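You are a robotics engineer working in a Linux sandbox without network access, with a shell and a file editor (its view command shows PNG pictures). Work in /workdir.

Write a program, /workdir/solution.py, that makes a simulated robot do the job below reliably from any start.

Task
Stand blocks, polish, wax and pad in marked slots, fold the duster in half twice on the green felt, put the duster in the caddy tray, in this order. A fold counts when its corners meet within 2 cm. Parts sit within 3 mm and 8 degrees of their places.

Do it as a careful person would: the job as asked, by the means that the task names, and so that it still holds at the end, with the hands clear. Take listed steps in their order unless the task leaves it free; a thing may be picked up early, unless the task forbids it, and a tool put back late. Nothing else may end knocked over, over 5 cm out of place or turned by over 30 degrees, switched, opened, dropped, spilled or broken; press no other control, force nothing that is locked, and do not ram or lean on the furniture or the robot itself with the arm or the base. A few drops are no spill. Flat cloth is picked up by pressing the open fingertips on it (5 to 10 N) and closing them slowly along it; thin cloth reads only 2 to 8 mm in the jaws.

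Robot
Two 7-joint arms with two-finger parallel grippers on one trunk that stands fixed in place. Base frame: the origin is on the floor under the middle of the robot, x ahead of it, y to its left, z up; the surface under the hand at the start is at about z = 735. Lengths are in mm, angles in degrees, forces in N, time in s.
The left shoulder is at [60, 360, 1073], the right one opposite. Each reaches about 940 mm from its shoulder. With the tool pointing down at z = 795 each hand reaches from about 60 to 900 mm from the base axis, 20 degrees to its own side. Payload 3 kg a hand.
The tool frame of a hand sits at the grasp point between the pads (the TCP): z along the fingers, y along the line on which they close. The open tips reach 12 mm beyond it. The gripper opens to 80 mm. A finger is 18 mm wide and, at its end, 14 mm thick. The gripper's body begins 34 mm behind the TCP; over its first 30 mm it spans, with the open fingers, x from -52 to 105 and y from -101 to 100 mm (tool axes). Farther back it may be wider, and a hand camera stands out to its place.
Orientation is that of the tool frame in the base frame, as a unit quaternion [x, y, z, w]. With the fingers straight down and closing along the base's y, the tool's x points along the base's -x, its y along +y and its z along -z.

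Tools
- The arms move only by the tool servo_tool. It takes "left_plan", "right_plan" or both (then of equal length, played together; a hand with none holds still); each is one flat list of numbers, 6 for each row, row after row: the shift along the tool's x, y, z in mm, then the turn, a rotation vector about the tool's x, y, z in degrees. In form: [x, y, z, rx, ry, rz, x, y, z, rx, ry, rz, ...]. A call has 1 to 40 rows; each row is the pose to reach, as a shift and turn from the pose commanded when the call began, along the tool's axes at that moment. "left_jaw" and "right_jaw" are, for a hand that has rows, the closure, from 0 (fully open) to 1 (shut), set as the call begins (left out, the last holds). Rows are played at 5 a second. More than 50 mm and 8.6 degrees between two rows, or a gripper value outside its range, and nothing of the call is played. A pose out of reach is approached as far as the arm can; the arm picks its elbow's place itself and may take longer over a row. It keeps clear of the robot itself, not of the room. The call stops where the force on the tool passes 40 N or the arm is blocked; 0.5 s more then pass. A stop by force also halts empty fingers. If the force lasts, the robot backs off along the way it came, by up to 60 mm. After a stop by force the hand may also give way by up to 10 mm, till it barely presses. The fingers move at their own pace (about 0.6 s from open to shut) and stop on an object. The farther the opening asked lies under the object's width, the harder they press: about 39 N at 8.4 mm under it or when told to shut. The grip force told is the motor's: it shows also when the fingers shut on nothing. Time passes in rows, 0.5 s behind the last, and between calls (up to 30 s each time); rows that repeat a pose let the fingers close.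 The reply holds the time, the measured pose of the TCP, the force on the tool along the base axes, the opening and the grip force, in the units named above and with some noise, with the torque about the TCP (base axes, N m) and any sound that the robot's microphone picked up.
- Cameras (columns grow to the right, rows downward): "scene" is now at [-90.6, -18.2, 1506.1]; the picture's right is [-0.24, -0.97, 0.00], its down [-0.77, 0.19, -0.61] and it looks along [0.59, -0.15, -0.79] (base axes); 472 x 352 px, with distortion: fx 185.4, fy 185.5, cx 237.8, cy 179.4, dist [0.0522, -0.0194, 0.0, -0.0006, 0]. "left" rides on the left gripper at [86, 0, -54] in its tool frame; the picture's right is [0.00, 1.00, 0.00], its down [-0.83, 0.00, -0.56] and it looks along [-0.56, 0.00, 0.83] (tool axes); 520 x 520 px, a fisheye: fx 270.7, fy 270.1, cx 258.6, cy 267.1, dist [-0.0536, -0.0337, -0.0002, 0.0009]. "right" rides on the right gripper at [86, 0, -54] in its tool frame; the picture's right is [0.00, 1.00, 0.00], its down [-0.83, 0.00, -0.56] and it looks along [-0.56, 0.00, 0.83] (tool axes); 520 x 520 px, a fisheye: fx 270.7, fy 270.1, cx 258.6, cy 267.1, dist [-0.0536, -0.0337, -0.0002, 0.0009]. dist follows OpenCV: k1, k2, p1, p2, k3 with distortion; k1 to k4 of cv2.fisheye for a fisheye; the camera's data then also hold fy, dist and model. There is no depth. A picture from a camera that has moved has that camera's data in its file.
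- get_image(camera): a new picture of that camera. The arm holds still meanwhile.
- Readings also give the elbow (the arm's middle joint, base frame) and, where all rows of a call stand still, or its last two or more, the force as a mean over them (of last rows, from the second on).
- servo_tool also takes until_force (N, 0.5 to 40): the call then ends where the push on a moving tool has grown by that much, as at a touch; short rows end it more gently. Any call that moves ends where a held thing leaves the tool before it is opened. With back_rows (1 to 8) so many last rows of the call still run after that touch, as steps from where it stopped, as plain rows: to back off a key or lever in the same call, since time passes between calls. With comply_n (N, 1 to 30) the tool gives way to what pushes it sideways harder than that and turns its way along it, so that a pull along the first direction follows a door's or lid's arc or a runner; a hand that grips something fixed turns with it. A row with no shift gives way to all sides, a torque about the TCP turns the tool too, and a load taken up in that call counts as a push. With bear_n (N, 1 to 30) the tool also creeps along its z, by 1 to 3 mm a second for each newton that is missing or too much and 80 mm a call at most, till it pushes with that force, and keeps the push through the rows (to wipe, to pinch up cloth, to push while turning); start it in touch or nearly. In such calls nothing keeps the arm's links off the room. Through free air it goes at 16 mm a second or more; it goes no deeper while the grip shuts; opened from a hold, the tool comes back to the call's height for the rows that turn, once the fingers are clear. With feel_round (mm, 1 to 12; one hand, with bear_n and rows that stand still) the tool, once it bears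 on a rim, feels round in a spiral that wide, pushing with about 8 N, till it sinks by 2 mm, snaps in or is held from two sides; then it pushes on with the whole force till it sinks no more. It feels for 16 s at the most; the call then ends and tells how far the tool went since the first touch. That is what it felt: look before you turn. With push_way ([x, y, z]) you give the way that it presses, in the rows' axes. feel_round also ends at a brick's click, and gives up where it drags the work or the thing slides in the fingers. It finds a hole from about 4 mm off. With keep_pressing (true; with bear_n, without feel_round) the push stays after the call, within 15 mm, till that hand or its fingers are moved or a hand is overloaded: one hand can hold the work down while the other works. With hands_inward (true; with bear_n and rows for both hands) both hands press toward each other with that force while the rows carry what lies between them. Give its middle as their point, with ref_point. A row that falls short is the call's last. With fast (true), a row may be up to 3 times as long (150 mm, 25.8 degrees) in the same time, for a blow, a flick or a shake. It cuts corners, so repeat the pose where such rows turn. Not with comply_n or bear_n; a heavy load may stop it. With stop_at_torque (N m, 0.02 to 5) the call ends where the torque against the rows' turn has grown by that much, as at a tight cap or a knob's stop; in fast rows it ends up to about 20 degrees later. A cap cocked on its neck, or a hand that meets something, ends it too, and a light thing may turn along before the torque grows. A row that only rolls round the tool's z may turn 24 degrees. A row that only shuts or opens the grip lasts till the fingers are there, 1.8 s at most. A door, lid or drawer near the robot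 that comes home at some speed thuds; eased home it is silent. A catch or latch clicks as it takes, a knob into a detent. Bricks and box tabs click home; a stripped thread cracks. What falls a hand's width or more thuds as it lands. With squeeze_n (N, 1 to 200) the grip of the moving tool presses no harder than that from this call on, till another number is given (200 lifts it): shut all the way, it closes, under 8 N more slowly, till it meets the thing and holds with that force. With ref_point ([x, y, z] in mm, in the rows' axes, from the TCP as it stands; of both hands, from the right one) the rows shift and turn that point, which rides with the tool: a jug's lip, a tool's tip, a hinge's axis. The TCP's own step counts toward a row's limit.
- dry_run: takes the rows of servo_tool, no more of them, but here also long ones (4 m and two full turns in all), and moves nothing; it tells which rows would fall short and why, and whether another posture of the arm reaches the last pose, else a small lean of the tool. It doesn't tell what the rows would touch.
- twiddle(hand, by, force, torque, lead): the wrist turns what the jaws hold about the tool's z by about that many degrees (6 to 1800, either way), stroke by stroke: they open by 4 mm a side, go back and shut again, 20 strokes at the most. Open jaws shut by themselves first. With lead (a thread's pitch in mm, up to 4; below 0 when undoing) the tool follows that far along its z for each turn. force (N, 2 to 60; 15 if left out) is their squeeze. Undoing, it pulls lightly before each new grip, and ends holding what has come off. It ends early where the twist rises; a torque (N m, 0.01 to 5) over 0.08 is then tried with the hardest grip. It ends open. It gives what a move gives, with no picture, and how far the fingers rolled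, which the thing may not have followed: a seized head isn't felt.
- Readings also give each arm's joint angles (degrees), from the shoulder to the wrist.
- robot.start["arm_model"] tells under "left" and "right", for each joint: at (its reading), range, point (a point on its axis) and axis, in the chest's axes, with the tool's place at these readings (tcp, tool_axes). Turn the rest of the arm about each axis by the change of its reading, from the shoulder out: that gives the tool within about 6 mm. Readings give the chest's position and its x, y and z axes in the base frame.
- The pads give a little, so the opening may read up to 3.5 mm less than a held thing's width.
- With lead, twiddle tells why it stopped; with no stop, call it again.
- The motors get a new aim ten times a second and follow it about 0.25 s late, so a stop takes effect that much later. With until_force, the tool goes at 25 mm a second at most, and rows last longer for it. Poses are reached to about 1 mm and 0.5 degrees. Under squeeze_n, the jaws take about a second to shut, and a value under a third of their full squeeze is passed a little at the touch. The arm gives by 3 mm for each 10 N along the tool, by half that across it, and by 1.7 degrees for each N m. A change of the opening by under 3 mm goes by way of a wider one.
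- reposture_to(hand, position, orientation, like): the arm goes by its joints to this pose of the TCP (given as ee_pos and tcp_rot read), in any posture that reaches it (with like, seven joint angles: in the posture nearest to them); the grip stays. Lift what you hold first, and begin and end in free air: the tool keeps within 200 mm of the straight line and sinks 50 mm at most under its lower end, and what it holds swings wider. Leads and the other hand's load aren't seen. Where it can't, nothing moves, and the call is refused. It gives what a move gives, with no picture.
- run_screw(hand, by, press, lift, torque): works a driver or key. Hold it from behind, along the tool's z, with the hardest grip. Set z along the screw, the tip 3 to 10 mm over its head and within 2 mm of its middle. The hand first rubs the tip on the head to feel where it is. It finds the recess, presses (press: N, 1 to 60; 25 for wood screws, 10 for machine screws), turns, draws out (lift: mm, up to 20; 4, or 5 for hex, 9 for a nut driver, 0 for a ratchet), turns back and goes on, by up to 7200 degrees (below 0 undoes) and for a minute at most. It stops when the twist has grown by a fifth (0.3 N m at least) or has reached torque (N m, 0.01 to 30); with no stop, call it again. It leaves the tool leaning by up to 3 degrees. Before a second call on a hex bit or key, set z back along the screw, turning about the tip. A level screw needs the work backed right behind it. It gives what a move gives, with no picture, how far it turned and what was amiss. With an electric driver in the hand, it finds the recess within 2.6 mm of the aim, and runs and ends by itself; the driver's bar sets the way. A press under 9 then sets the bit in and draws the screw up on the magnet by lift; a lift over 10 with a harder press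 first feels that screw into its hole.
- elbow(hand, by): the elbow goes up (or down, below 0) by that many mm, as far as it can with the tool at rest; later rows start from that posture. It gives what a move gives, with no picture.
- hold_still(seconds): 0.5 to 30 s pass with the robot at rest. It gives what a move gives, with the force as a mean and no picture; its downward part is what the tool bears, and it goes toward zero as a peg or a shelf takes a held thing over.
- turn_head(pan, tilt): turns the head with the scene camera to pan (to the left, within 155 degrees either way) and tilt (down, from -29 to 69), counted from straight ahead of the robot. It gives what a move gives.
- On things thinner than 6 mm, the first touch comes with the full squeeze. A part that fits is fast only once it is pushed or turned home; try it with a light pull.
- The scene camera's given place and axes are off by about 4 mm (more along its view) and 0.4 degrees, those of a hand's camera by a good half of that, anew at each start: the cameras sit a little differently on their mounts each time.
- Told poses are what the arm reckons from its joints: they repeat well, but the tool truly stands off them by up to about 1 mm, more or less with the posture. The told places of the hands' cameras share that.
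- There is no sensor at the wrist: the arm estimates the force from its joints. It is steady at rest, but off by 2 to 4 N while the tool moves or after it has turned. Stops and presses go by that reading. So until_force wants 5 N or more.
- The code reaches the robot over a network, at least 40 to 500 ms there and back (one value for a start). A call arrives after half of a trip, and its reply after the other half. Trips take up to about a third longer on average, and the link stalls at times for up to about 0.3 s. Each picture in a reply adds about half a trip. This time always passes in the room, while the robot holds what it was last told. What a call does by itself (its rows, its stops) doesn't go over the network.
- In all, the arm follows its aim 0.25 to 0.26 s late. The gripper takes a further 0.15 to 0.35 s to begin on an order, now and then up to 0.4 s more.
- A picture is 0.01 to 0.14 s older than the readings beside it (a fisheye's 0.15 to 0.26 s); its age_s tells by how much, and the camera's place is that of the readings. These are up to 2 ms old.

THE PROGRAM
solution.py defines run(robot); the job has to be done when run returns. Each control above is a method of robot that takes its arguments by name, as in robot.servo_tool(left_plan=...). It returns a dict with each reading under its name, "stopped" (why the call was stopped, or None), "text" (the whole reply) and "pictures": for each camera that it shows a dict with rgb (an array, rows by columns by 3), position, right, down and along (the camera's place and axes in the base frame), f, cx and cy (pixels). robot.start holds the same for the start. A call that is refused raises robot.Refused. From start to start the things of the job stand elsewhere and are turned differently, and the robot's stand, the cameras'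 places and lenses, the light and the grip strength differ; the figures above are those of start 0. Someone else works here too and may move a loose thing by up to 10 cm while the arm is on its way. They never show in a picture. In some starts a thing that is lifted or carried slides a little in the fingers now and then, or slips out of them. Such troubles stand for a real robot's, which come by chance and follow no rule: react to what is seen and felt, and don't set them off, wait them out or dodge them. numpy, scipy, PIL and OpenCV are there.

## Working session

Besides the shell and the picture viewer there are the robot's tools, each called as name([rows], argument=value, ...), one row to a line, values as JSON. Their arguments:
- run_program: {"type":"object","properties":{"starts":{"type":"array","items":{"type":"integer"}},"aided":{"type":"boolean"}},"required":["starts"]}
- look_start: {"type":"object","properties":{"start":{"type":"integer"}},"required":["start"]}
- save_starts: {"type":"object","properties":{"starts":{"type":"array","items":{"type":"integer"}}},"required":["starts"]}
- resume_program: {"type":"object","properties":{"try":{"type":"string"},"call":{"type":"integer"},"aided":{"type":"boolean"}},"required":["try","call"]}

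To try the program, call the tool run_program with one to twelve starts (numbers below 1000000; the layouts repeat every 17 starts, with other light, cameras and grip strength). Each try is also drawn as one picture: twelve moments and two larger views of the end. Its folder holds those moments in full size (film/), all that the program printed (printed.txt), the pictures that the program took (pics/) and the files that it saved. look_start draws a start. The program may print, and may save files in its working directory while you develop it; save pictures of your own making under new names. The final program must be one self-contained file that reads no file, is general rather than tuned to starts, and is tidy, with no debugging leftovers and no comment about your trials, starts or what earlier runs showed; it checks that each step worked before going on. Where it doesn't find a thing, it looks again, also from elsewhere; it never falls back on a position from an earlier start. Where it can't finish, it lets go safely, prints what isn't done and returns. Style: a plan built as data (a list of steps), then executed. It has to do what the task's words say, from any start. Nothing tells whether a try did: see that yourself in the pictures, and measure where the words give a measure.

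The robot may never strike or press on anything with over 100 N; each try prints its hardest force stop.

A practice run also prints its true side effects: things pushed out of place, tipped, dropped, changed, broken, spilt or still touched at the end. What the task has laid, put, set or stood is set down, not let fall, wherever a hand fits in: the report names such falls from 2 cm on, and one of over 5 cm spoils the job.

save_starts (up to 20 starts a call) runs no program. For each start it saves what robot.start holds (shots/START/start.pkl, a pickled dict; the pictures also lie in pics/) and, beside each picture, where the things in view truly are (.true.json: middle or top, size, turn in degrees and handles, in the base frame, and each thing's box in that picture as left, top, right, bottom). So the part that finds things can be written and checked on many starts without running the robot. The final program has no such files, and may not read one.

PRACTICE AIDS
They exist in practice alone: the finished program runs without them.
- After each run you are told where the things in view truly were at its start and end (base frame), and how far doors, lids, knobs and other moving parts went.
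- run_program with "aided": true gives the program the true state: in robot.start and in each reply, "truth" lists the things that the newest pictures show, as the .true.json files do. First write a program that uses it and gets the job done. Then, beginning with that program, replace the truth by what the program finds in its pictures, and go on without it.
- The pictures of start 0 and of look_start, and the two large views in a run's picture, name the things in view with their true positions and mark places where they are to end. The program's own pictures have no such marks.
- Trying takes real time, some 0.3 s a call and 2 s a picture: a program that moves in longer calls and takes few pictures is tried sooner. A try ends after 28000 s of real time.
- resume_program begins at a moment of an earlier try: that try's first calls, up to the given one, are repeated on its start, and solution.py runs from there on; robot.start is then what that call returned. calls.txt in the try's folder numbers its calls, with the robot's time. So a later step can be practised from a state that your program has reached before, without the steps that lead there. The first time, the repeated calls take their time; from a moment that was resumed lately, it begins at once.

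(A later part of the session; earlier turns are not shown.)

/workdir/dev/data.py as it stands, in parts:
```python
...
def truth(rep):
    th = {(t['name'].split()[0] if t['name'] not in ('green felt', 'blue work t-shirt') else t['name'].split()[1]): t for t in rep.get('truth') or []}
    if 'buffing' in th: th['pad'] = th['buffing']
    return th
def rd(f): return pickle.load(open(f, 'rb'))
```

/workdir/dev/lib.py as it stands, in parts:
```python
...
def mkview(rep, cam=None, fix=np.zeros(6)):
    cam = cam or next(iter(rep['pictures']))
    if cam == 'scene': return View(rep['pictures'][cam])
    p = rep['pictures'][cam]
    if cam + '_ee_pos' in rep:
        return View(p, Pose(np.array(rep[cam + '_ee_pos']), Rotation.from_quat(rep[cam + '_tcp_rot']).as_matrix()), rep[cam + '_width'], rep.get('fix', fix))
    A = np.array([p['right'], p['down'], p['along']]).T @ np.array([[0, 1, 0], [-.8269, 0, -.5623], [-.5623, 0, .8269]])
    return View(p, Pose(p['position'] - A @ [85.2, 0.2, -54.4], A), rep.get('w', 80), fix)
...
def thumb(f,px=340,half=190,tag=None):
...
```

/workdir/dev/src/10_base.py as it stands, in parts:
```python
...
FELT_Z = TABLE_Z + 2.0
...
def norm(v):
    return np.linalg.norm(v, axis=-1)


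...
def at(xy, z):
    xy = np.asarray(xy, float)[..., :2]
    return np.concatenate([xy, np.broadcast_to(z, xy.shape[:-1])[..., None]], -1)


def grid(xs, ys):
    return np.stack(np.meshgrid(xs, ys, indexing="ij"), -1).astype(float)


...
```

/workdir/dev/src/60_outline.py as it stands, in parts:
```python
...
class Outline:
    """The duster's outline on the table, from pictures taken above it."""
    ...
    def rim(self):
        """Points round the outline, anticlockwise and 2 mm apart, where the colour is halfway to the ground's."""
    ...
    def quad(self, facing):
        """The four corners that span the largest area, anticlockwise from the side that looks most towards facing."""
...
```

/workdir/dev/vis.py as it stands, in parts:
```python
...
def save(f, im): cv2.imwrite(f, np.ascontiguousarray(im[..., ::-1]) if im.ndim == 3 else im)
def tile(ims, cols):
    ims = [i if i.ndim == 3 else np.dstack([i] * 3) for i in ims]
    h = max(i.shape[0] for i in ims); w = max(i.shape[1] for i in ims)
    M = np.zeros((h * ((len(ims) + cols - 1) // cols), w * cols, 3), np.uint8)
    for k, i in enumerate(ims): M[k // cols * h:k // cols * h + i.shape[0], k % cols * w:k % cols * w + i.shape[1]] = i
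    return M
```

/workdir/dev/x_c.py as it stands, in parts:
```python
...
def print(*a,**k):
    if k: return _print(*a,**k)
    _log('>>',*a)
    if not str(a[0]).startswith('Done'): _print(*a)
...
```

```bash
cd /workdir/dev; cat src/65_duster.py; cat dbg.py x_c.py tail.py lib.py
```

```text
# ---------------------------------------------------------------- folding the duster

class Folder:
    """Spreads the duster on the felt, folds it and puts it away."""
    HALF = DUSTER_SIDE / 2
    CROSSING = (-75.0, 15.0)  # where on the felt the two folds cross

    def __init__(self, arms, bench):
        self.arms, self.bench, self.hands = arms, bench, ClothHands(arms, bench)
        self.misses = []

    def spot(self, x, y):
        return self.bench.felt((x, y, 0.0))[:2]

    def stand_by(self, hand):
        goal = tool_pose((420, 470 * SIDE[hand] - 80, TABLE_Z + 250))
        if not self.arms.is_at(hand, goal):
            self.arms.travel({hand: goal})
            self.arms.ease(hand, goal)

    def outline(self, views):
        bench = self.bench
        spots = bench.ground(bench.felt.place[:2] + grid(np.arange(-300, 400, 2), np.arange(-520, 460, 2)))
        return Outline(views, spots + 2 * UP, bench.clouds().values())

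    def look(self):
        """The duster's outline, seen from further places while it isn't seen whole."""
        bench, views = self.bench, []
        for hand, eye in (("right", (-10, 20, 340)), ("left", (90, 230, 320)), ("right", (20, -260, 330))):
            self.stand_by(OTHER[hand])
            self.arms.ease(hand)
            views.append(bench.view_from(hand, bench.felt, eye, pitch=12.0))
            outline = self.outline(views)
            if outline.is_whole and norm(outline.points.mean(0) - self.spot(*eye[:2])) < 220:
                break
        if outline.share < 0.05:
            raise StepFailed("the duster is nowhere to be seen")
        return outline

    def look_past(self, holder):
        """The duster's outline as the free hand sees it."""
        return self.outline([self.bench.view_from(OTHER[holder], self.bench.felt, (-70, 25 - 70 * SIDE[holder], 330))])

    def spread(self):
        """Lays the duster out by the corners of an edge till it lies flat. Where none shows, it is hung out first."""
        passes = 0
        for _ in range(18):
            outline = self.look()
            if outline.is_flat:
                return
            tools = self.best_of(self.edge_pinches(outline)) if passes < 3 else {}
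            passes = passes + 1 if tools else 0
            if not tools:
                self.hang_out(outline)
            elif self.take(tools):
                self.lay_by_edge()
        raise StepFailed("the duster would not lie flat")

    def hang_out(self, outline):
        """Hung up by its rim and laid down, the cloth trails a corner. Stretched by that, it trails an edge."""
        tools = self.best_of(self.rim_pinches(outline))
        for hand in tools:
            self.stand_by(OTHER[hand])
        if not self.take(tools):
            return
        trail = self.draw_out()
        for holder in self.hands.holders():
            outline = self.look_past(holder)
            if outline.share > 0.1 and self.take(self.best_of(self.corner_pinches(outline, holder, trail))):
                self.lay_across()
            else:
                self.set_down()

    def edge_pinches(self, outline):
        """Merits and tools for both hands: the ends of a near side."""
        for corners in outline.near_sides():
            side = corners[1].tip - corners[0].tip
            left, right = (self.end_pinch(outline, hand, corner.tip, unit(side)) for hand, corner in zip(HANDS, corners))
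            merit = sum(corner.likeness for corner in corners) - abs(norm(side) - DUSTER_SIDE) / 40 - unit(side)[1]
            if left and right and norm(left["left"].place - right["right"].place) > 135:
                yield merit, left | right

    def end_pinch(self, outline, hand, tip, along):
        """The hand's tool at its end of a side, as far out as it has room and both fingers find cloth."""
        inset = grid(np.arange(28, 102, 4), np.arange(4, 54, 4)).reshape(-1, 2)
        spots = tip + inset @ [along * SIDE[hand], across(along)]
        outer, inner = (outline.depth(spots + side * across(along)) for side in (-27, 27))
        costs = inset[:, 0] + 4 * abs(outer - 5) + 4 * np.maximum(20 - inner, 0) + 20 * self.missed(spots)
        return self.best_of((-cost, {hand: hand_pair(spot, 0.0, 0.0, heading(along))[hand]})
                            for spot, cost in zip(spots, costs) if cost < 150)

    def rim_pinches(self, outline):
        """Merits and tools for one hand: smooth places of the rim."""
        rim = outline.rim
        for point, along in zip(rim[::4], unit(np.roll(rim, -14, 0) - np.roll(rim, 14, 0))[::4]):
            tool = tool_pose(at(point + 19 * across(along), 0.0), wrap(heading(along) + 90, 180))
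            patch = tool(at(grid(np.arange(-15, 16, 5), np.arange(-35, 36, 5)), 0.0))
            merit = (min(outline.depth(patch[3]).min(), 10) / 10 - 4 * outline.read(outline.creases, patch).mean()
                     - point[0] / 150 - self.missed(tool.place[:2]))
            yield from ((merit, {"left": tool}), (merit - 0.5, {"right": tool}))

    def corner_pinches(self, outline, holder, trail):
        """Merits and tools for the free hand: corners that trail, about a side's length from the holder or more."""
        for corner, depth in itertools.product(outline.corners, (40.0, 50.0, 60.0, 70.0)):
            place = corner.inside(depth)
            to_holder = self.arms.pose(holder).place[:2] - place
            tool = tool_pose(at(place, 0.0), heading(to_holder))
            overhang = -min(*outline.depth(tool([(0, -30, 0), (0, 30, 0)])), 0.0)
            cost = 0.4 * abs(norm(to_holder) - 230) + 0.5 * depth + 2.5 * overhang - corner.tip @ trail
            if norm(to_holder) > 165:
                yield corner.likeness - cost / 40 - self.missed(place), {OTHER[holder]: tool}

    def missed(self, places):
        """How often a pinch has missed at about these places."""
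        return sum(norm(places - miss) < 9.0 for miss in self.misses)

    def best_of(self, choices):
        """The tools of the highest merit that have room."""
        return next((tools for _, tools in sorted(choices, key=lambda choice: -choice[0])
                     if all(self.hands.has_room(hand, tool) for hand, tool in tools.items())), {})

    def take(self, tools):
        """Pinches up the cloth. Tells whether that worked; if not, the hands are lifted off."""
        if not tools or self.hands.pinch(tools):
            return bool(tools)
        self.misses += [tool.place[:2] for hand, tool in tools.items() if not self.hands.holds(hand)]
        self.hands.release(list(tools))
        return False

    def hang_up(self):
        middle, gap, axis = self.hands.span()
        return (self.hands.carry(hand_pair(middle, FELT_Z + 150, gap, axis))
                and self.hands.carry(hand_pair(self.spot(-150, 25), FELT_Z + 310, gap), 20.0))

    def lay_out(self, end, towards, gap, drop):
        """Lays down the cloth that hangs from both hands, drawing it along a heading up to a spot of the felt."""
        def tools_at(distance, z):
            return hand_pair(self.spot(*end) + (distance - drop - 35) * way(towards), z, gap, towards - 90)

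        if self.hands.lay(tools_at, drop):
            self.hands.release(HANDS, 30 * way(towards))

    def lay_across(self):
        """Lays down the cloth that the hands hold across it, aslant, so that a trailing edge faces the robot."""
        if self.hang_up():
            self.lay_out((125, 32), -25.0, self.hands.span()[1] + 18.0, 240.0)
        self.set_down()

    def lay_by_edge(self):
        """Lays the cloth down taut. If an end of the held edge hangs over, a side is turned towards the robot."""
        if self.hang_up():
            gap = self.hands.tauten()
            self.lay_out(*(((155, 25), 0.0) if gap > 215 else ((118, 112), 32.0)), gap, 270.0)
        self.set_down()

    def draw_out(self):
        """Hangs up the cloth by the hand that holds it and lays it out long. Gives the way that it trails."""
        arms, hands = self.arms, self.hands
        hand = hands.holders()[0]
        start, towards = (((470.0, self.spot(0, -65)[1]), 90.0) if hand == "left" else (self.spot(-150, 150), -43.0))

        def tools_at(distance, z):
            return {hand: tool_pose(at(start + distance * way(towards), z), towards + 180)}

        lifted = arms.pose(hand).at_height(max(arms.pose(hand).place[2], FELT_Z + 260))
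        if not (hands.carry({hand: lifted}, 20.0) and hands.carry(tools_at(0, FELT_Z + 410), 25.0)
                and hands.lay(tools_at, 375.0)):
            hands.release([hand])
        return -way(towards)

    def back_off(self, hand):
        """Takes an empty hand straight away from the other one, then to its own side."""
        _, gap, axis = self.hands.span()
        if gap < 260:
            self.arms.move({hand: self.arms.pose(hand).shifted(at(way(axis), 0.0) * SIDE[hand] * (gap - 260))})
        self.stand_by(hand)

    def set_down(self):
        """Lays the cloth down if a hand holds it, and lets go."""
        for hand in self.hands.holders()[:1]:
            if self.arms.pose(hand).place[2] > FELT_Z + 32:
                self.hands.release([OTHER[hand]])
                self.back_off(OTHER[hand])
                self.draw_out()
        shut = [hand for hand in HANDS if self.arms.opening(hand) < 17.0]
        if shut:
            self.hands.release(shut)
        self.back_off("left")

    def fold_once(self):
        """Both hands lift the cloth by its middle line and lay it down doubled. The right one keeps hold."""
        hands, outline = self.hands, self.look()
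        if not outline.is_flat:
            raise StepFailed("the duster no longer lies flat")
        left, right = map(outline.on_rim, outline.rung(self.HALF))
        middle, gap, axis = (left + right) / 2, norm(right - left) - 13.0, heading(right - left)

        def tools_at(distance, z):
            return hand_pair(self.spot(*self.CROSSING) + (self.HALF + 35 - distance, 0), z, gap)

        if not (hands.pinch(hand_pair(middle, 0.0, gap - 4.0, axis))
                and hands.carry(hand_pair(middle, FELT_Z + 120, gap, axis))
                and hands.carry(tools_at(0, FELT_Z + 185)) and hands.lay(tools_at, self.HALF)):
            raise StepFailed("the hands did not keep hold of the duster")
        hands.release(["left"], 35 * way(180))
        if not self.look_past("right").is_rectangle(180, (272, 312), (120, 157)):
            raise StepFailed("the corners of the first fold do not meet")

    def fold_twice(self):
        """The right hand takes its end of the first fold in an arc to the other end, which rolls its half over."""
        pivot = self.spot(*self.CROSSING)
        length = norm(self.arms.pose("right").place[:2] - pivot)

        def tool(angle):
            height = np.interp(angle, (0, 8, 25, 60, 110, 160, 180), (0, 30, 60, 60, 30, 22, 4))
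            radius = np.sqrt(length ** 2 - height ** 2) - 6 * ramp(angle, 0, 30) * ramp(angle, 185, 150)
            return tool_pose(at(pivot + radius * way(angle - 90), FELT_Z + 19 + height), 90 + 0.8 * angle)

        self.stand_by("left")
        if self.arms.follow({"right": [tool(angle) for angle in np.arange(7.5, 181, 7.5)]}):
            raise StepFailed("the hand did not keep hold of the duster")
        self.hands.release(["right"], 35 * way(180))
        if not self.look().is_quartered:
            raise StepFailed("the corners of the second fold do not meet")

    def look_into_tray(self):
        self.stand_by("left")
        view = self.bench.view_from("right", self.bench.caddy, (10, 0, 260), pitch=10.0)
        self.bench.track_caddy(view)
        return self.outline([view])

    def put_away(self):
        """Draws the folded duster into the tray, and again if it is left behind still folded."""
        for _ in range(5):
            outline = self.look_into_tray()
            tray = self.bench.caddy @ Pose(Caddy.TRAY, np.eye(3))
            inside = outline.share > 0.1 and (abs(tray.inverse(at(outline.points, 0.0))[:, :2]) < Caddy.TRAY_SIZE / 2).all()
            outline = outline if inside else self.look()
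            if not outline.is_quartered:
                raise StepFailed("the duster has come unfolded")
            if inside:
                return
            self.draw_into(tray, outline)
        raise StepFailed("the hand did not keep hold of the duster")

    def draw_into(self, tray, outline):
        """Takes the duster by its second fold and draws it, low, over the rim into the tray."""
        first, second = (corner.tip for corner in outline.quad(-90)[:2])
        fold, yaw = outline.on_rim((first + second) / 2), heading(second - first)
        route = [tool_pose(at(fold + 10 * way(yaw - 90), FELT_Z + 48), yaw),
                 *(tray @ tool_pose((0, y, z)) for y, z in ((170, 59), (60, 59), (-10, 44), (-65, 21))
                   if y < tray.inverse(at(fold, 0.0))[1] - 20)]
        if self.hands.scoop("right", fold, yaw) and all(self.hands.carry({"right": pose}, 14.0) for pose in route):
            self.hands.release(["right"], -20 * tray.axes[:2, 1])
        self.set_down()

# ---- development only
import pickle as _pk, time as _tm, sys as _sys
np.set_printoptions(suppress=True, precision=1, linewidth=200)
_T0 = _tm.time(); _S = dict(n=0, calls=0, truth={}, arms=None)
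def _log(*a):
    print('[%d %.0fs w%.0f]' % (_S['calls'], _S['arms'].readings['time'] if _S['arms'] else 0, _tm.time() - _T0), *a, file=_LOG); _LOG.flush()
_LOG = open('log.txt', 'w')
def _note(rep):
    _S['calls'] += 1
    for t in rep.get('truth') or []: _S['truth'][t['name']] = t
def _look(self, camera):
    rep = self.robot.get_image(camera=camera); _note(rep); _S['arms'] = self
    who = _sys._getframe(1).f_code.co_name
    d = {k: v for k, v in self.readings.items() if k not in ('pictures', 'arm_model', 'text')}; d.update(rep)
    if camera in HANDS: d['fix'] = self.mount_error[camera]
    _pk.dump(d, open('p%03d_%s_%s.pkl' % (_S['calls'], camera, who.strip('<>')), 'wb'))
    return self.view(camera, rep)
Arms.look = _look
def _servo(self, **order):
    rep = self.robot.servo_tool(**order); _note(rep); _S['arms'] = self
    self.readings.update(rep)
    extra = [l for l in rep['text'].split('\n') if any(w in l for w in ('sound', 'heard', 'short', 'felt', 'slid')) and not l.startswith('stopped')]
    if rep['stopped'] or extra:
        hs = [h for h in HANDS if h + '_plan' in order]
        _log('   stop:', (rep['stopped'] or '').split('; the commanded')[0].replace('the force on the tool changed by as much as was asked', 'touch').replace('the held thing left the tool','LEFT').replace('stopped in ',''), [e[:200] for e in extra], *['%s %.1f/%.0fN' % (self.pose(h).place.round(), self.opening(h), self.readings[h+'_grip_force']) for h in hs], *([np.round(self.readings[h+'_joint angles']).astype(int) for h in HANDS] if 'as was asked' not in (rep['stopped'] or '') else []))
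    return rep['stopped']
Arms.servo = _servo
def _fmt(v):
    if isinstance(v, Part): return v.name
    if isinstance(v, Pose): return 'P(%s %s)' % (v.place, turn_vector(v.axes))
    if isinstance(v, Grasp): i = v.hold.inverse; return 'G(%s w%.0f %s foot %s up %s)' % (v.hand, v.width, v.final, i.place, np.degrees(i.axes[:2, 2]))
    if isinstance(v, View): return 'V'
    if isinstance(v, (tuple, list)): return '(' + ', '.join(map(_fmt, v[:8])) + ')'
    if isinstance(v, dict): return '{' + ', '.join('%s: %s' % (_fmt(a), _fmt(b)) for a, b in v.items()) + '}'
    if isinstance(v, np.ndarray): return str(v).replace('\n', '') if v.size < 14 else 'arr'
    if isinstance(v, float): return '%.2f' % v
    return str(v)[:200]
def _tr(part):
    t = next((t for n, t in _S['truth'].items() if part.name.split()[0] in n.split() and 'foot_top_z' in t), None)
    return t and 'TRUE %s yaw %s tilt %s' % (t['centre'], t['yaw'], t['tilt'])
def _trace(cls, name, after=None):
    f = getattr(cls, name)
    def g(self, *a, **k):
        r = f(self, *a, **k)
        if name in ('unwind', 'can_reach'): _S['calls'] += 1
        try: _log(name, _fmt(a), '->', _fmt(r), after(self, *a) if after else '')
        except Exception as e: _log(name, 'tracer', repr(e))
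        return r
    setattr(cls, name, g)
_pp = lambda s, p, *a: '%s %s' % (_fmt(s.poses.get(p)), _tr(p))
_trace(Arms, 'unwind', lambda s, h, *a: s.readings[h + '_joint angles'])
_trace(Bench, 'measure_caddy', lambda s: _fmt((s.felt, s.caddy, s.arms.mount_error['right'])))
for _n in ('search', 'recheck', 'check_seated', 'tell_ends'): _trace(Bench, _n, _pp)
_trace(Bench, 'survey')
_trace(Arms, 'can_reach')
_trace(Bench, 'track_caddy', lambda s, *a: _fmt(s.caddy))
for _n in ('pick', 'measure_hold', 'try_slot', 'set_aside', 'carry'): _trace(Stander, _n, lambda s, p, *a: _tr(p))

# cloth tracing and experiment helpers
def D(): return _S['truth']['duster']
def OC(): return np.array(D()['own_corners'],float)
def dl(tag):
    if 'duster' not in _S['truth']: return _log(tag)
    d=D(); c=OC(); _log(tag,'open',d['lies_open'],'top',d['top_z'],str(c.astype(int).tolist()).replace(' ',''),' '.join('%d%d:%d'%(j,i,norm(c[i]-c[j])) for i in range(4) for j in range(i)))
def F(arms,h): return np.array(arms.readings[h+'_contact_force'])
def jaws(arms,hs=HANDS): return [(arms.opening(h),arms.readings[h+'_grip_force']) for h in hs]
def setup(robot,felt=(514,-106),err=(3.552, 0.589, -1.928, -0.099, 0.0, 0.281)):
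    arms=Arms(robot); b=Bench(arms); _S['arms']=arms
    b.felt=Pose(at(felt,FELT_Z),np.eye(3)); b.caddy=Pose(at(np.add(felt,(28,-330)),Caddy.TOP_Z),np.eye(3))
    b.slots=dict(zip([p.name for p in PARTS],Caddy.SLOTS+[h for h,_ in Caddy.HOLES])); b.poses={p:b.seat(p) for p in PARTS}
    arms.mount_error["right"]=np.array(err)
    return arms,b,Folder(arms,b)
_flook=Folder.outline
def overview(self,*a,**k):
    o=_flook(self,*a,**k); dl('look %.2f'%o.share)
    if o.share>.1:
        t=np.array([c.tip for c in o.quad(180)])
        _log('  ',' '.join('(%d,%d)a%d/%.1f'%(*c.tip,c.angle,c.likeness) for c in o.corners),'sides',norm(t-np.roll(t,-1,0)).round(),[(a.tip.astype(int),b.tip.astype(int)) for a,b in o.near_sides()],'FLAT' if o.is_flat else '')
    return o
Folder.outline=overview
def _t2(cls,name,after):
    f=getattr(cls,name)
    def g(self,*a,**k):
        r=f(self,*a,**k); _log(name,_fmt(r),after(self,*a)); return r
    setattr(cls,name,g)
_t2(ClothHands,'shut',lambda s,t,*a:(jaws(s.arms,t),[s.arms.pose(h).place.round() for h in t]))
_t2(ClothHands,'tauten',lambda s,*a:jaws(s.arms))
_t2(Folder,'hang_up',lambda s,*a:'span %d'%s.hands.span()[1])
_t2(ClothHands,'lay',lambda s,*a:jaws(s.arms))
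_t2(Bench,'measure_caddy',lambda s:('ERR',s.felt.place[:2].round().tolist(),s.arms.mount_error['right'].round(3).tolist()))
_print=print
def print(*a,**k):
    if k: return _print(*a,**k)
    _log('>>',*a)
    if not str(a[0]).startswith('Done'): _print(*a)
def _see(f,t):
    if _S.get('see'): f.arms.look(_S['see']); dl(t); _log('    ',jaws(f.arms),[float(f.arms.pose(h).place[2]) for h in HANDS])
_t2(ClothHands,'reach',lambda s,t,*a:[F(s.arms,h) for h in t])
_look0=Folder.look
def _guard(self,*a):
    if self.arms.readings['time']-_S.setdefault('t0',self.arms.readings['time'])>_S.get('limit',600): raise TimeoutError('cloth time limit')
    return _look0(self,*a)
Folder.look=_guard

def _watch(name):
    f=getattr(Folder,name)
    def g(self,*a,**k):
        _S['see']='right'
        try: return f(self,*a,**k)
        finally: _S['see']=None
    setattr(Folder,name,g)
_watch('put_away')
def _after(name):
    f=getattr(ClothHands,name)
    def g(self,*a,**k):
        r=f(self,*a,**k)
        if _S.get('see'):
            _S['see']='right' if self.arms.pose('right').place[2]<950 else 'left'; _see(self,'after '+name)
        return r
    setattr(ClothHands,name,g)
for _n in ('shut',): _after(_n)
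_run = run
def run(robot):
    import traceback
    try: _run(robot)
    except Exception as e:
        _log(traceback.format_exc()); print('CRASH', repr(e)[:200], traceback.extract_tb(e.__traceback__)[-1][1:3])
import glob as _g
for _f in sorted(_g.glob('/workdir/dev/src/*.py')): exec(compile(open(_f).read(), _f, 'exec'))
from data import *
from vis import save, tile
np.set_printoptions(suppress=True, precision=2, linewidth=200)
def mkview(rep, cam=None, fix=np.zeros(6)):
    cam = cam or next(iter(rep['pictures']))
    if cam == 'scene': return View(rep['pictures'][cam])
    p = rep['pictures'][cam]
    if cam + '_ee_pos' in rep:
        return View(p, Pose(np.array(rep[cam + '_ee_pos']), Rotation.from_quat(rep[cam + '_tcp_rot']).as_matrix()), rep[cam + '_width'], rep.get('fix', fix))
    A = np.array([p['right'], p['down'], p['along']]).T @ np.array([[0, 1, 0], [-.8269, 0, -.5623], [-.5623, 0, .8269]])
    return View(p, Pose(p['position'] - A @ [85.2, 0.2, -54.4], A), rep.get('w', 80), fix)
def draw(view, pts, im=None, col=(255, 0, 255), k=2):
    im = cv2.resize(view.rgb, None, fx=k, fy=k, interpolation=cv2.INTER_CUBIC) if im is None else im
    for u, v in view.project(pts): cv2.circle(im, (int(round((u + .5) * k - .5)), int(round((v + .5) * k - .5))), 1, col, -1)
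    return im
def thumb(f,px=340,half=190,tag=None):
    r=rd(f); v=mkview(r); t=truth(r).get('duster') if r.get('truth') else None
    if 'view_from' in f:
        c=np.array(t['centre'][:2]) if t else v.eye.place[:2]+(20,0)
        g=np.linspace(half,-half,px); im=sample(v.rgb,v.project(at(c+grid(g,g),FELT_Z+3))).copy()
        for i,k in enumerate(t['own_corners'] if t else []):
            k=np.array(k); k=v.eye.place+(k-v.eye.place)*(FELT_Z+3-v.eye.place[2])/(k[2]-v.eye.place[2])
            q=((half-(k[:2]-c))/(2*half)*(px-1))[::-1].round().astype(int); cv2.circle(im,tuple(map(int,q)),2,(255,0,0),-1); cv2.putText(im,str(i),(int(q[0])+4,int(q[1])),0,.4,(255,0,0))
    elif '_see' in f: im=cv2.resize(v.rgb[250:450,160:360],(px,px),interpolation=cv2.INTER_CUBIC)
    else: im=cv2.resize(v.rgb[100:500,100:500],(px,px),interpolation=cv2.INTER_AREA)
    cv2.putText(im,tag or f.split('/')[-1][1:4],(2,11),0,.42,(255,255,255)); return im
```

```bash
cd /workdir; ls; ls runs 2>/dev/null | tail -14; cat dev/data.py dev/vis.py dev/ed.py dev/mock.py dev/show.sh dev/sm.py dev/cl.py
```

```text
dev
pics
runs
shots
solution.py
start0
078_start45
079_start45
080_start52
080_start53
080_start54
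080_start55
080_start56
080_start57
080_start58
080_start59
080_start60
080_start61
080_start62
080_start63
import glob, json, pickle, numpy as np
def shots():
    for d in sorted(glob.glob('/workdir/shots/*'), key=lambda s: int(s.split('/')[-1])):
        rep = pickle.load(open(d + '/start.pkl', 'rb')); th = {}
        for c in ['scene', 'left', 'right']:
            for t in json.load(open(f'{d}/pics/000_{c}.true.json'))['things']: th[t['name'].split()[0] if t['name'] not in ('green felt', 'blue work t-shirt') else t['name'].split()[1]] = t
        th['pad'] = th.get('buffing')
        yield d.split('/')[-1], rep, th
def truth(rep):
    th = {(t['name'].split()[0] if t['name'] not in ('green felt', 'blue work t-shirt') else t['name'].split()[1]): t for t in rep.get('truth') or []}
    if 'buffing' in th: th['pad'] = th['buffing']
    return th
def rd(f): return pickle.load(open(f, 'rb'))
import numpy as np, cv2, pickle
def load(f):
    d = pickle.load(open(f, 'rb')); return next(iter(d['pictures'].values())), d
def project(pic, P):
    P = np.asarray(P, float)
    d = (P - pic['position']) @ np.array([pic['right'], pic['down'], pic['along']]).T
    k = pic['dist']
    r = np.hypot(d[..., 0], d[..., 1]) + 1e-9
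    if pic['model'] == 'fisheye':
        t = np.arctan2(r, d[..., 2]); t = np.minimum(t, 1.3)
        s = t * (1 + k[0] * t**2 + k[1] * t**4 + k[2] * t**6 + k[3] * t**8) / r
        x, y = d[..., 0] * s, d[..., 1] * s
    else:
        a, b = d[..., 0] / d[..., 2], d[..., 1] / d[..., 2]; q = a * a + b * b
        s = 1 + k[0] * q + k[1] * q * q + k[4] * q**3
        x = a * s + 2 * k[2] * a * b + k[3] * (q + 2 * a * a); y = b * s + k[2] * (q + 2 * b * b) + 2 * k[3] * a * b
    return np.stack([pic['f'] * x + pic['cx'], pic['fy'] * y + pic['cy']], -1)
def rect(pic, o, u, v, ur, vr, res, grid=None):
    U, V = np.meshgrid(np.arange(*ur, res), np.arange(*vr, res))
    P = np.array(o, float) + U[..., None] * np.array(u, float) + V[..., None] * np.array(v, float)
    uv = project(pic, P).astype(np.float32)
    im = cv2.remap(pic['rgb'], uv[..., 0], uv[..., 1], cv2.INTER_CUBIC)
    if grid:
        ov = im.copy()
        for a in range(int(np.ceil(ur[0] / grid) * grid), int(ur[1]), grid):
            c = int(round((a - ur[0]) / res)); cv2.line(ov, (c, 0), (c, im.shape[0]), (0, 255, 255), 1)
        for a in range(int(np.ceil(vr[0] / grid) * grid), int(vr[1]), grid):
            c = int(round((a - vr[0]) / res)); cv2.line(ov, (0, c), (im.shape[1], c), (0, 255, 255), 1)
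        im = cv2.addWeighted(im, .75, ov, .25, 0)
        for a in range(int(np.ceil(ur[0] / grid) * grid), int(ur[1]), grid):
            cv2.putText(im, str(a), (int((a - ur[0]) / res), 10), 0, .35, (255, 0, 0))
        for a in range(int(np.ceil(vr[0] / grid) * grid), int(vr[1]), grid):
            cv2.putText(im, str(a), (0, int((a - vr[0]) / res)), 0, .35, (255, 0, 0))
    return im
def save(f, im): cv2.imwrite(f, np.ascontiguousarray(im[..., ::-1]) if im.ndim == 3 else im)
def tile(ims, cols):
    ims = [i if i.ndim == 3 else np.dstack([i] * 3) for i in ims]
    h = max(i.shape[0] for i in ims); w = max(i.shape[1] for i in ims)
    M = np.zeros((h * ((len(ims) + cols - 1) // cols), w * cols, 3), np.uint8)
    for k, i in enumerate(ims): M[k // cols * h:k // cols * h + i.shape[0], k % cols * w:k % cols * w + i.shape[1]] = i
    return M
class Ed:
    def __init__(s,p): s.p='/workdir/dev/'+p; s.s=open(s.p).read()
    def rep(s,a,b):
        assert s.s.count(a)==1,(s.s.count(a),a)
        s.s=s.s.replace(a,b); open(s.p,'w').write(s.s); return s
    def cut(s,a,b,new):
        i=s.s.index(a); j=s.s.index(b,i) if b else len(s.s)
        s.s=s.s[:i]+new+s.s[j:]; open(s.p,'w').write(s.s); return s
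"""smoke test: replays stored pictures against a kinematic stand-in for the robot, to catch crashes in the cloth stage"""
import sys,glob,os,pickle,numpy as np,re
os.makedirs('/tmp/mock',exist_ok=True); os.chdir('/tmp/mock')
exec(compile(open('/workdir/solution.py').read(),'solution.py','exec'))
d='/workdir/runs/058_start45/'
def P(n): return pickle.load(open(glob.glob(d+'p%03d_*'%n)[0],'rb'))
class R:
    class Refused(Exception): pass
    def __init__(s,seq): s.seq=list(seq); s.start=P(174); s.r=dict(s.start); s.r.pop('pictures'); s.r.update(stopped=None,text=''); s.last=174; s.rng=np.random.default_rng(int(sys.argv[1]))
    def get_image(s,camera):
        if sys._getframe(2).f_code.co_name!='_see': s.last=s.seq.pop(0) if s.seq else s.rng.choice([174,190,211,234,255,282])
        r=P(s.last); return dict(pictures={camera:next(iter(r['pictures'].values()))},truth=r['truth'],rr=r)
    def servo_tool(s,**o):
        for h in HANDS:
            if h+'_plan' in o:
                rows=np.reshape(o[h+'_plan'],(-1,6)); assert len(rows)<=40
                ps=[Pose(np.zeros(3),np.eye(3))]+[Pose(r[:3],turn(r[3:])) for r in rows]
                for a,b in zip(ps,ps[1:]): assert norm(b.place-a.place)<=50 and norm(turn_vector(a.axes.T@b.axes))<=8.6,(o.keys(),rows)
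                p=Pose(np.array(s.r[h+'_ee_pos']),Rotation.from_quat(s.r[h+'_tcp_rot']).as_matrix())@ps[len(ps)//3 if 'until_force' in o else -1]
                s.r[h+'_ee_pos']=p.place; s.r[h+'_tcp_rot']=Rotation.from_matrix(p.axes).as_quat()
                if h+'_jaw' in o: s.r[h+'_width']=80*(1-o[h+'_jaw']) or s.rng.choice([0,2.,7.],p=[.15,.75,.1])
        s.r['time']+=.1; return dict(s.r)
    def reposture_to(s,hand,position,orientation,like): s.r.update({hand+'_ee_pos':position,hand+'_tcp_rot':orientation}); return dict(s.r)
    def dry_run(s,**o): return dict(text='every row is in reach')
r=R([174,174,190,211,234,234,255,255,282]); r.r['right_joint angles'][2]=90
def _v(self,camera,rep):
    q=rep['rr']; c=next(iter(q['pictures'])); return View(q['pictures'][c],Pose(np.array(q[c+'_ee_pos']),Rotation.from_quat(q[c+'_tcp_rot']).as_matrix()),80.,q['fix'])
Arms.view=_v
arms,b,f=setup(r,(464,-56)); b.track_caddy=lambda *a:True
for st in build_plan(b,Stander(arms,b),f)[5:]:
    try: st.action(); _print('ok',st.name)
    except StepFailed as e: _print('failed',st.name,e); f.set_down()
#!/bin/bash
# show.sh RUN [px] [cols]: log + montage
cd /workdir/runs/$1*; date +%T; cut -c1-220 log.txt | grep -v "touch \[\]\|)a[0-9]" | sed -E 's/ [0-9]+s w[0-9]+\]/]/; s/array//g'
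python3 - "${2:-340}" "${3:-4}" "${HALF:-190}" p*.pkl <<'P'
import sys; sys.path.insert(0,'/workdir/dev')
from lib import *
px,cols,half=map(int,sys.argv[1:4]); save('/tmp/m.png',tile([thumb(f,px,half) for f in sys.argv[4:]],cols))
P
tail -1 calls.txt
#!/usr/bin/env python3
"""sm.py RUN: short summary of each start"""
import sys,glob,re
for d in sorted(glob.glob('/workdir/runs/%s_*'%sys.argv[1]),key=lambda d:int(d.split('start')[1])):
    L=open(d+'/log.txt').read().split('\n'); out=[]; last=''; sides=''; cloth=False
    for l in L:
        m=re.match(r'\[(\d+) (\d+)s w(\d+)\] (.*)',l)
        if not m: continue
        n,t,w,x=m.groups()
        if x.startswith('look'): cloth=True; last=' '.join(re.findall(r'\d\d:(\d+)',x))
        if 'sides' in x: sides=re.sub(r'[. ]+',' ',x.split('sides')[1].split(']')[0].strip(' ['))
        if x.startswith('shut'): out.append('j'+'/'.join(re.findall(r'\(([\d.]+), [\d.]+\)',x)))
        if x.startswith('tauten'): out.append('t%d'%float(x.split()[1]))
        if x.startswith('lay False'): out.append('LAYFAIL')
        if 'stop:' in x and 'touch' not in x:
            out.append(('slip' if 'LEFT' in x else 'meet' if 'would meet' in x else 'reach' if 'out of reach' in x else 'FORCE' if 'force' in x else 'stop')+'@'+n)
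        if x.startswith('>> Done'):
            k=x.split()
            if 'fold' in x or 'tray' in x: out.append('%s@%s<%s|%s>'%('F2' if 'again' in x else 'F1' if 'fold' in x else 'TRAY',n,last,sides))
            elif 'pad' in x: out.append('PARTS@%s(%ss)'%(n,t))
            elif 'spread' in x: out.append('FLAT@'+n)
        elif x.startswith('>>'): out.append('!@%s %s<%s|%s>'%(n,x[3:].split(':')[-1][:50],last,sides))
        if 'Traceback' in x: out.append('CRASH@'+n)
    print(d.split('/')[-1],'%ss w%s:'%(t,w),' '.join(out))
#!/usr/bin/env python3
"""cl.py RUN [px] [max per start] [starts..]: one row of cloth looks for each start"""
import sys,glob,os,re; sys.path.insert(0,'/workdir/dev')
from lib import *
px=int(sys.argv[2]) if len(sys.argv)>2 else 150; n=int(sys.argv[3]) if len(sys.argv)>3 else 9; ims=[]
for d in sorted(glob.glob('/workdir/runs/%s_*'%sys.argv[1]),key=lambda d:int(d.split('start')[1])):
    s=d.split('start')[1]
    if sys.argv[4:] and s not in sys.argv[4:]: continue
    L=[l for l in open(d+'/log.txt') if re.search(r'\] (look |shut|lay)',l)]
    ns=[int(l[1:].split()[0]) for l,m in zip(L,L[1:]+['']) if '] look' in l and '] look' not in m]
    row=[thumb(glob.glob(d+'/p%03d_*'%k)[0],px,215,'%s:%d'%(s,k)) for k in ns]
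    ims+=row+[np.zeros((px,px,3),np.uint8)]*(-len(row)%n)
save('/tmp/m.png',tile(ims,n))
```

```bash
cd /workdir/dev; cat > f3.py <<'E'
from lib import *
import glob
cs=[(53,307),(53,377),(54,298),(54,368),(55,421),(57,534),(58,408),(62,344),(62,414)]
ims=[]
for s,n in cs:
    f=glob.glob('/workdir/runs/080_start%d/p%03d_*'%(s,n))[0]
    ims.append(thumb(f,380,200,'%d:%d'%(s,n)))
save('/tmp/m.png',tile(ims,3))
E
python3 f3.py
```

```text
(no output)
```

View /tmp/m.png

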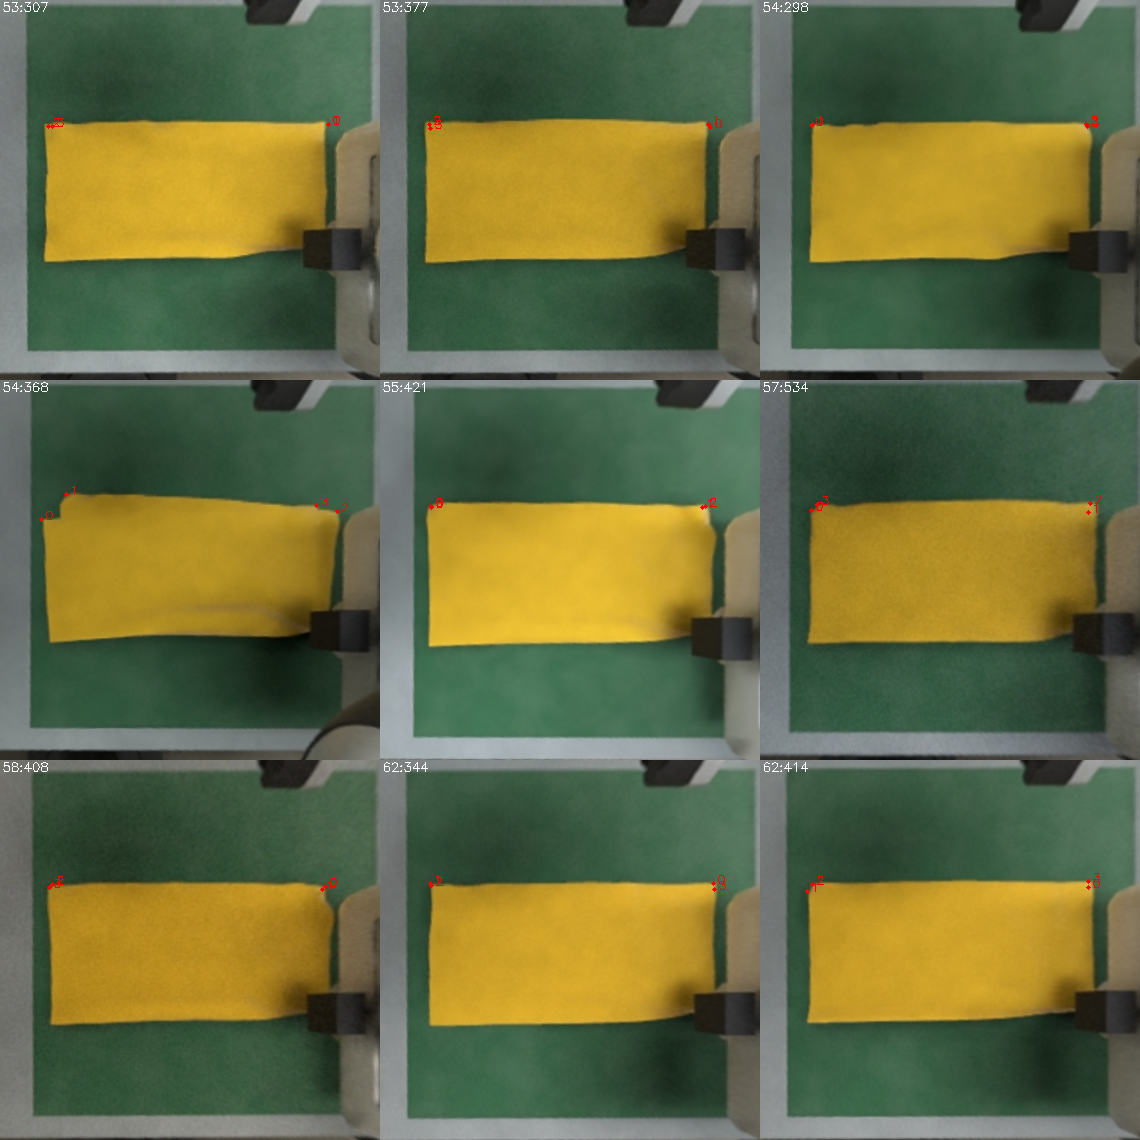

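```bash
cd /workdir/dev; cat >> lib.py <<'E'
def outl(f):
    r=rd(f); v=mkview(r); t=truth(r).get('duster'); c=np.array(t['centre'][:2]) if t else v.eye.place[:2]
    z=745 if t and c[1]<-330 else FELT_Z+2
    o=Outline([v],at(c+grid(np.arange(-300,300,2),np.arange(-300,300,2)),z))
    C=np.array(t['own_corners'],float) if t else None
    return o,C,t
def gaps(C): return sorted(int(round(norm(C[i]-C[j]))) for i in range(4) for j in range(i))
E
cat > f3.py <<'E'
from lib import *
import glob
fs=[glob.glob('/workdir/runs/080_start%d/p%03d_*'%(s,n))[0] for s,n in [(53,307),(53,377),(54,298),(54,368),(55,421),(57,534),(58,408),(62,344),(62,414)]]
for f in sorted(glob.glob('/workdir/runs/0[5-7]*/p*_view_from.pkl')):
    if int(f.split('/')[-1][1:].split('_')[0])<150 and int(f.split('/')[-2][:3])<61: continue
    t=truth(rd(f)).get('duster')
    if t and 'own_corners' in t and gaps(np.array(t['own_corners']))[-1]<70: fs.append(f)
for f in fs:
    o,C,t=outl(f)
    if o.share<.1: continue
    _,s,a=cv2.minAreaRect(o.rim.astype(np.float32)); s=np.sort(s)
    tips=np.array([c.tip for c in o.quad(180)])
    print(f[14:31],gaps(C),'rect',s.round(),'fill %.3f share %.3f'%(len(o.points)*4/s.prod(),o.share),norm(tips-np.roll(tips,-1,0)).round(), t['top_z'])
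E
python3 f3.py
```

```text
080_start53/p307_ [1, 5, 291, 292, 296, 297] rect [147. 300.] fill 0.953 share 0.486 [272. 133. 296. 147.] 756.0
080_start53/p377_ [4, 4, 295, 295, 297, 297] rect [149. 301.] fill 0.957 share 0.496 [275. 133. 299. 149.] 757.0
080_start54/p298_ [2, 8, 289, 290, 292, 293] rect [146. 300.] fill 0.952 share 0.484 [273. 130. 290. 146.] 757.0
080_start54/p368_ [23, 37, 264, 287, 292, 314] rect [156. 313.] fill 0.896 share 0.507 [276. 129. 288. 157.] 758.0
080_start55/p421_ [1, 6, 286, 286, 291, 291] rect [152. 305.] fill 0.948 share 0.508 [278. 135. 290. 146.] 757.0
080_start57/p534_ [10, 12, 287, 288, 295, 296] rect [151. 305.] fill 0.964 share 0.513 [279. 136. 298. 142.] 757.0
080_start58/p408_ [4, 15, 281, 284, 290, 293] rect [149. 301.] fill 0.956 share 0.496 [271. 134. 290. 147.] 756.0
080_start62/p344_ [7, 8, 294, 295, 298, 299] rect [150. 305.] fill 0.969 share 0.511 [279. 137. 301. 150.] 757.0
080_start62/p414_ [6, 10, 293, 294, 297, 298] rect [148. 304.] fill 0.965 share 0.503 [280. 136. 296. 145.] 756.0
058_start45/p282_ [11, 18, 27, 37, 40, 49] rect [168. 170.] fill 0.884 share 0.292 [142. 168. 144. 155.] 757.0
058_start45/p287_ [11, 18, 27, 37, 40, 49] rect [167. 170.] fill 0.884 share 0.291 [142. 169. 144. 155.] 757.0
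060_start41/p341_ [6, 14, 17, 18, 23, 35] rect [161. 161.] fill 0.911 share 0.273 [140. 160. 145. 147.] 760.0
060_start41/p346_ [6, 14, 17, 18, 23, 35] rect [161. 161.] fill 0.910 share 0.273 [136. 162. 145. 147.] 760.0
060_start44/p361_ [14, 17, 18, 25, 26, 36] rect [160. 168.] fill 0.881 share 0.273 [125. 156. 137. 156.] 762.0
060_start44/p366_ [14, 17, 18, 25, 26, 36] rect [160. 168.] fill 0.880 share 0.273 [126. 156. 138. 155.] 762.0
060_start47/p394_ [2, 6, 8, 20, 21, 21] rect [154. 164.] fill 0.942 share 0.275 [141. 164. 135. 145.] 756.0
060_start47/p399_ [2, 6, 8, 20, 21, 21] rect [154. 164.] fill 0.944 share 0.276 [142. 164. 135. 145.] 756.0
060_start50/p423_ [10, 12, 13, 14, 21, 24] rect [160. 161.] fill 0.941 share 0.281 [140. 161. 139. 143.] 759.0
060_start50/p428_ [10, 12, 13, 14, 21, 24] rect [160. 161.] fill 0.943 share 0.282 [140. 161. 141. 142.] 759.0
064_start45/p037_ [7, 12, 16, 18, 21, 23] rect [153. 164.] fill 0.950 share 0.276 [129. 163. 148. 138.] 765.0
065_start45/p033_ [6, 13, 16, 26, 36, 38] rect [157. 167.] fill 0.919 share 0.278 [137. 167. 147. 133.] 758.0
066_start45/p033_ [10, 13, 17, 22, 23, 28] rect [154. 163.] fill 0.956 share 0.277 [129. 164. 151. 132.] 762.0
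069_start45/p021_ [12, 18, 27, 28, 31, 34] rect [152. 160.] fill 0.963 share 0.271 [150. 152. 161. 140.] 759.0
070_start45/p030_ [9, 12, 16, 20, 21, 28] rect [153. 159.] fill 0.975 share 0.274 [150. 152. 159. 138.] 759.0
071_start45/p019_ [7, 10, 14, 18, 24, 25] rect [153. 155.] fill 0.978 share 0.267 [149. 153. 151. 152.] 753.0
072_start45/p013_ [5, 12, 16, 19, 26, 28] rect [153. 156.] fill 0.962 share 0.266 [151. 158. 147. 140.] 767.0
073_start45/p002_ [7, 10, 14, 18, 24, 25] rect [153. 155.] fill 0.978 share 0.267 [148. 153. 150. 152.] 753.0
074_start45/p002_ [7, 10, 14, 18, 24, 25] rect [153. 155.] fill 0.982 share 0.269 [148. 153. 150. 153.] 753.0
074_start45/p022_ [4, 16, 17, 30, 32, 34] rect [149. 166.] fill 0.974 share 0.279 [150. 142. 166. 143.] 769.0
075_start45/p002_ [7, 10, 14, 18, 24, 25] rect [153. 155.] fill 0.982 share 0.269 [148. 153. 150. 153.] 753.0
075_start45/p045_ [9, 16, 16, 49, 51, 59] rect [152. 154.] fill 0.801 share 0.217 [141. 106. 133. 139.] 784.0
076_start45/p002_ [7, 10, 14, 18, 24, 25] rect [153. 155.] fill 0.975 share 0.267 [148. 153. 150. 152.] 753.0
076_start45/p027_ [3, 9, 18, 18, 19, 21] rect [154. 155.] fill 0.974 share 0.269 [155. 149. 152. 145.] 757.0
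077_start45/p012_ [9, 10, 17, 19, 24, 25] rect [153. 155.] fill 0.977 share 0.268 [146. 152. 150. 155.] 753.0
078_start45/p002_ [7, 10, 14, 18, 24, 25] rect [153. 155.] fill 0.982 share 0.269 [148. 153. 150. 153.] 753.0
078_start45/p026_ [3, 8, 9, 9, 12, 14] rect [151. 153.] fill 0.992 share 0.266 [147. 151. 149. 151.] 755.0
```

```bash
cd /workdir/dev; python3 - <<'E'
from lib import *
import glob
for f in ['071_start45/p019','078_start45/p002','078_start45/p026','080_start53/p307']:
    t=truth(rd(glob.glob('/workdir/runs/'+f+'_*')[0]))['duster']; print(t)
E
cat ../runs/071_start45/log.txt | cut -c1-200; ls ../runs/078_start45; cat x_e4_roll.py
```

```text
{'name': 'duster', 'centre': [451.0, 34.0, 740.0], 'corners': [[375.0, 104.0, 738.0], [377.0, -42.0, 741.0], [525.0, -41.0, 748.0], [522.0, 107.0, 738.0]], 'top_z': 753.0, 'own_corners': [[518.0, 107.0, 744.0], [509.0, 103.0, 742.0], [522.0, 107.0, 738.0], [509.0, 86.0, 737.0]], 'lies_open': 0.25}
{'name': 'duster', 'centre': [451.0, 34.0, 740.0], 'corners': [[375.0, 104.0, 738.0], [377.0, -42.0, 741.0], [525.0, -41.0, 748.0], [522.0, 107.0, 738.0]], 'top_z': 753.0, 'own_corners': [[518.0, 107.0, 744.0], [509.0, 103.0, 742.0], [522.0, 107.0, 738.0], [509.0, 86.0, 737.0]], 'lies_open': 0.25}
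{'name': 'duster', 'centre': [574.0, -385.0, 744.0], 'corners': [[493.0, -320.0, 755.0], [504.0, -463.0, 750.0], [649.0, -455.0, 752.0], [644.0, -312.0, 743.0]], 'top_z': 755.0, 'own_corners': [[637.0, -308.0, 748.0], [630.0, -312.0, 746.0], [644.0, -312.0, 743.0], [641.0, -313.0, 742.0]], 'lies_open': 0.26}
{'name': 'duster', 'centre': [553.0, -91.0, 739.0], 'corners': [[476.0, 58.0, 745.0], [489.0, -239.0, 756.0], [622.0, -238.0, 739.0], [621.0, 59.0, 738.0]], 'top_z': 756.0, 'own_corners': [[622.0, -237.0, 740.0], [622.0, -238.0, 739.0], [621.0, 59.0, 738.0], [620.0, 54.0, 739.0]], 'lies_open': 0.49}
[5 503s w47] phi30 open 0.43 top 814.0 [[520,-195,738],[519,-187,739],[524,105,738],[509,86,738]] 01:8 02:300 12:292 03:281 13:273 23:24
[7 505s w55] phi60 open 0.39 top 813.0 [[520,-195,738],[517,-186,743],[524,105,738],[509,86,738]] 01:10 02:300 12:291 03:281 13:272 23:24
[9 507s w61] phi90 open 0.36 top 795.0 [[555,-152,747],[544,-143,741],[524,105,738],[509,86,738]] 01:15 02:259 12:248 03:242 13:231 23:24
[11 508s w67] phi120 open 0.35 top 782.0 [[581,-70,739],[572,-66,738],[524,105,738],[509,86,738]] 01:9 02:184 12:177 03:171 13:164 23:24
[13 511s w78] phi180 open 0.25 top 760.0 [[518,107,744],[508,103,742],[522,107,738],[509,86,737]] 01:10 02:7 12:15 03:23 13:17 23:24
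[17 522s w92] unwind (right, None) -> None [-3.0, -22.6, 3.0, 149.4, 1.3, 53.1, -1.0]
[19 524s w97] look 0.27 open 0.25 top 753.0 [[518,107,744],[509,103,742],[522,107,738],[509,86,737]] 01:10 02:7 12:14 03:23 13:17 23:24
[19 524s w97]    (375,-42)a93/1.0 (528,-42)a89/1.0 (521,108)a90/1.0 (370,105)a86/1.0 sides [149. 153. 151. 152.] [] 
calls.txt
film
film.png
log.txt
p002_right_view_from.pkl
p006_right__see.pkl
p010_right__see.pkl
p012_right__see.pkl
p016_right__see.pkl
p019_right__see.pkl
p026_right_view_from.pkl
pics
printed.txt
solution.py
def fold1(f):
    H=f.hands; o=f.look()
    left,right=map(o.on_rim,o.rung(f.HALF)); gap=norm(right-left)-17
    if not H.pinch(hand_pair((left+right)/2,0,gap,heading(right-left))): return False
    gap+=4; middle,_,axis=H.span()
    T=lambda d,z:hand_pair(f.spot(105-d,15),z,gap)
    H.carry(hand_pair(middle,FELT_Z+120,gap,axis)); H.carry(T(0,FELT_Z+185)); return H.lay(T,f.HALF)
def vf(f,tag):
    f.arms.look('right'); dl(tag)
def fold2(f):
    H,a=f.hands,f.arms; mid,gap,axis=H.span(); R=gap/2; phis,hs,slack,step,stops=PAR
    H.release(['left'],35*way(180)); f.stand_by('left')
    def T(phi):
        h=np.interp(phi,phis,hs); r=np.sqrt(R*R-h*h)-slack*ramp(phi,0,30)*ramp(phi,185,150)
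        return tool_pose(at(mid[:2]+r*way(axis+phi),FELT_Z+19+h),axis+180+phi*160/180)
    for p0,p1 in zip((0,*stops),(*stops,180)):
        a.follow({'right':[T(p) for p in np.linspace(p0,p1,int(np.ceil((p1-p0)/step))+1)[1:]]},**(dict(fast=True) if step>9 else {})); vf(f,'phi%d'%p1)
    H.release(['right'],35*way(180)); return True
PAR=(0,8,25,60,110,160,180),(0,25,45,45,35,22,4),6,26,(25,)
def run(robot):
    arms,b,f=setup(robot,(464,-60),[0.206, 0.777, -1.511, -0.072, 0.09, 0.065])
    (robot.start['time']>470 or fold1(f)) and fold2(f) and f.look()
```

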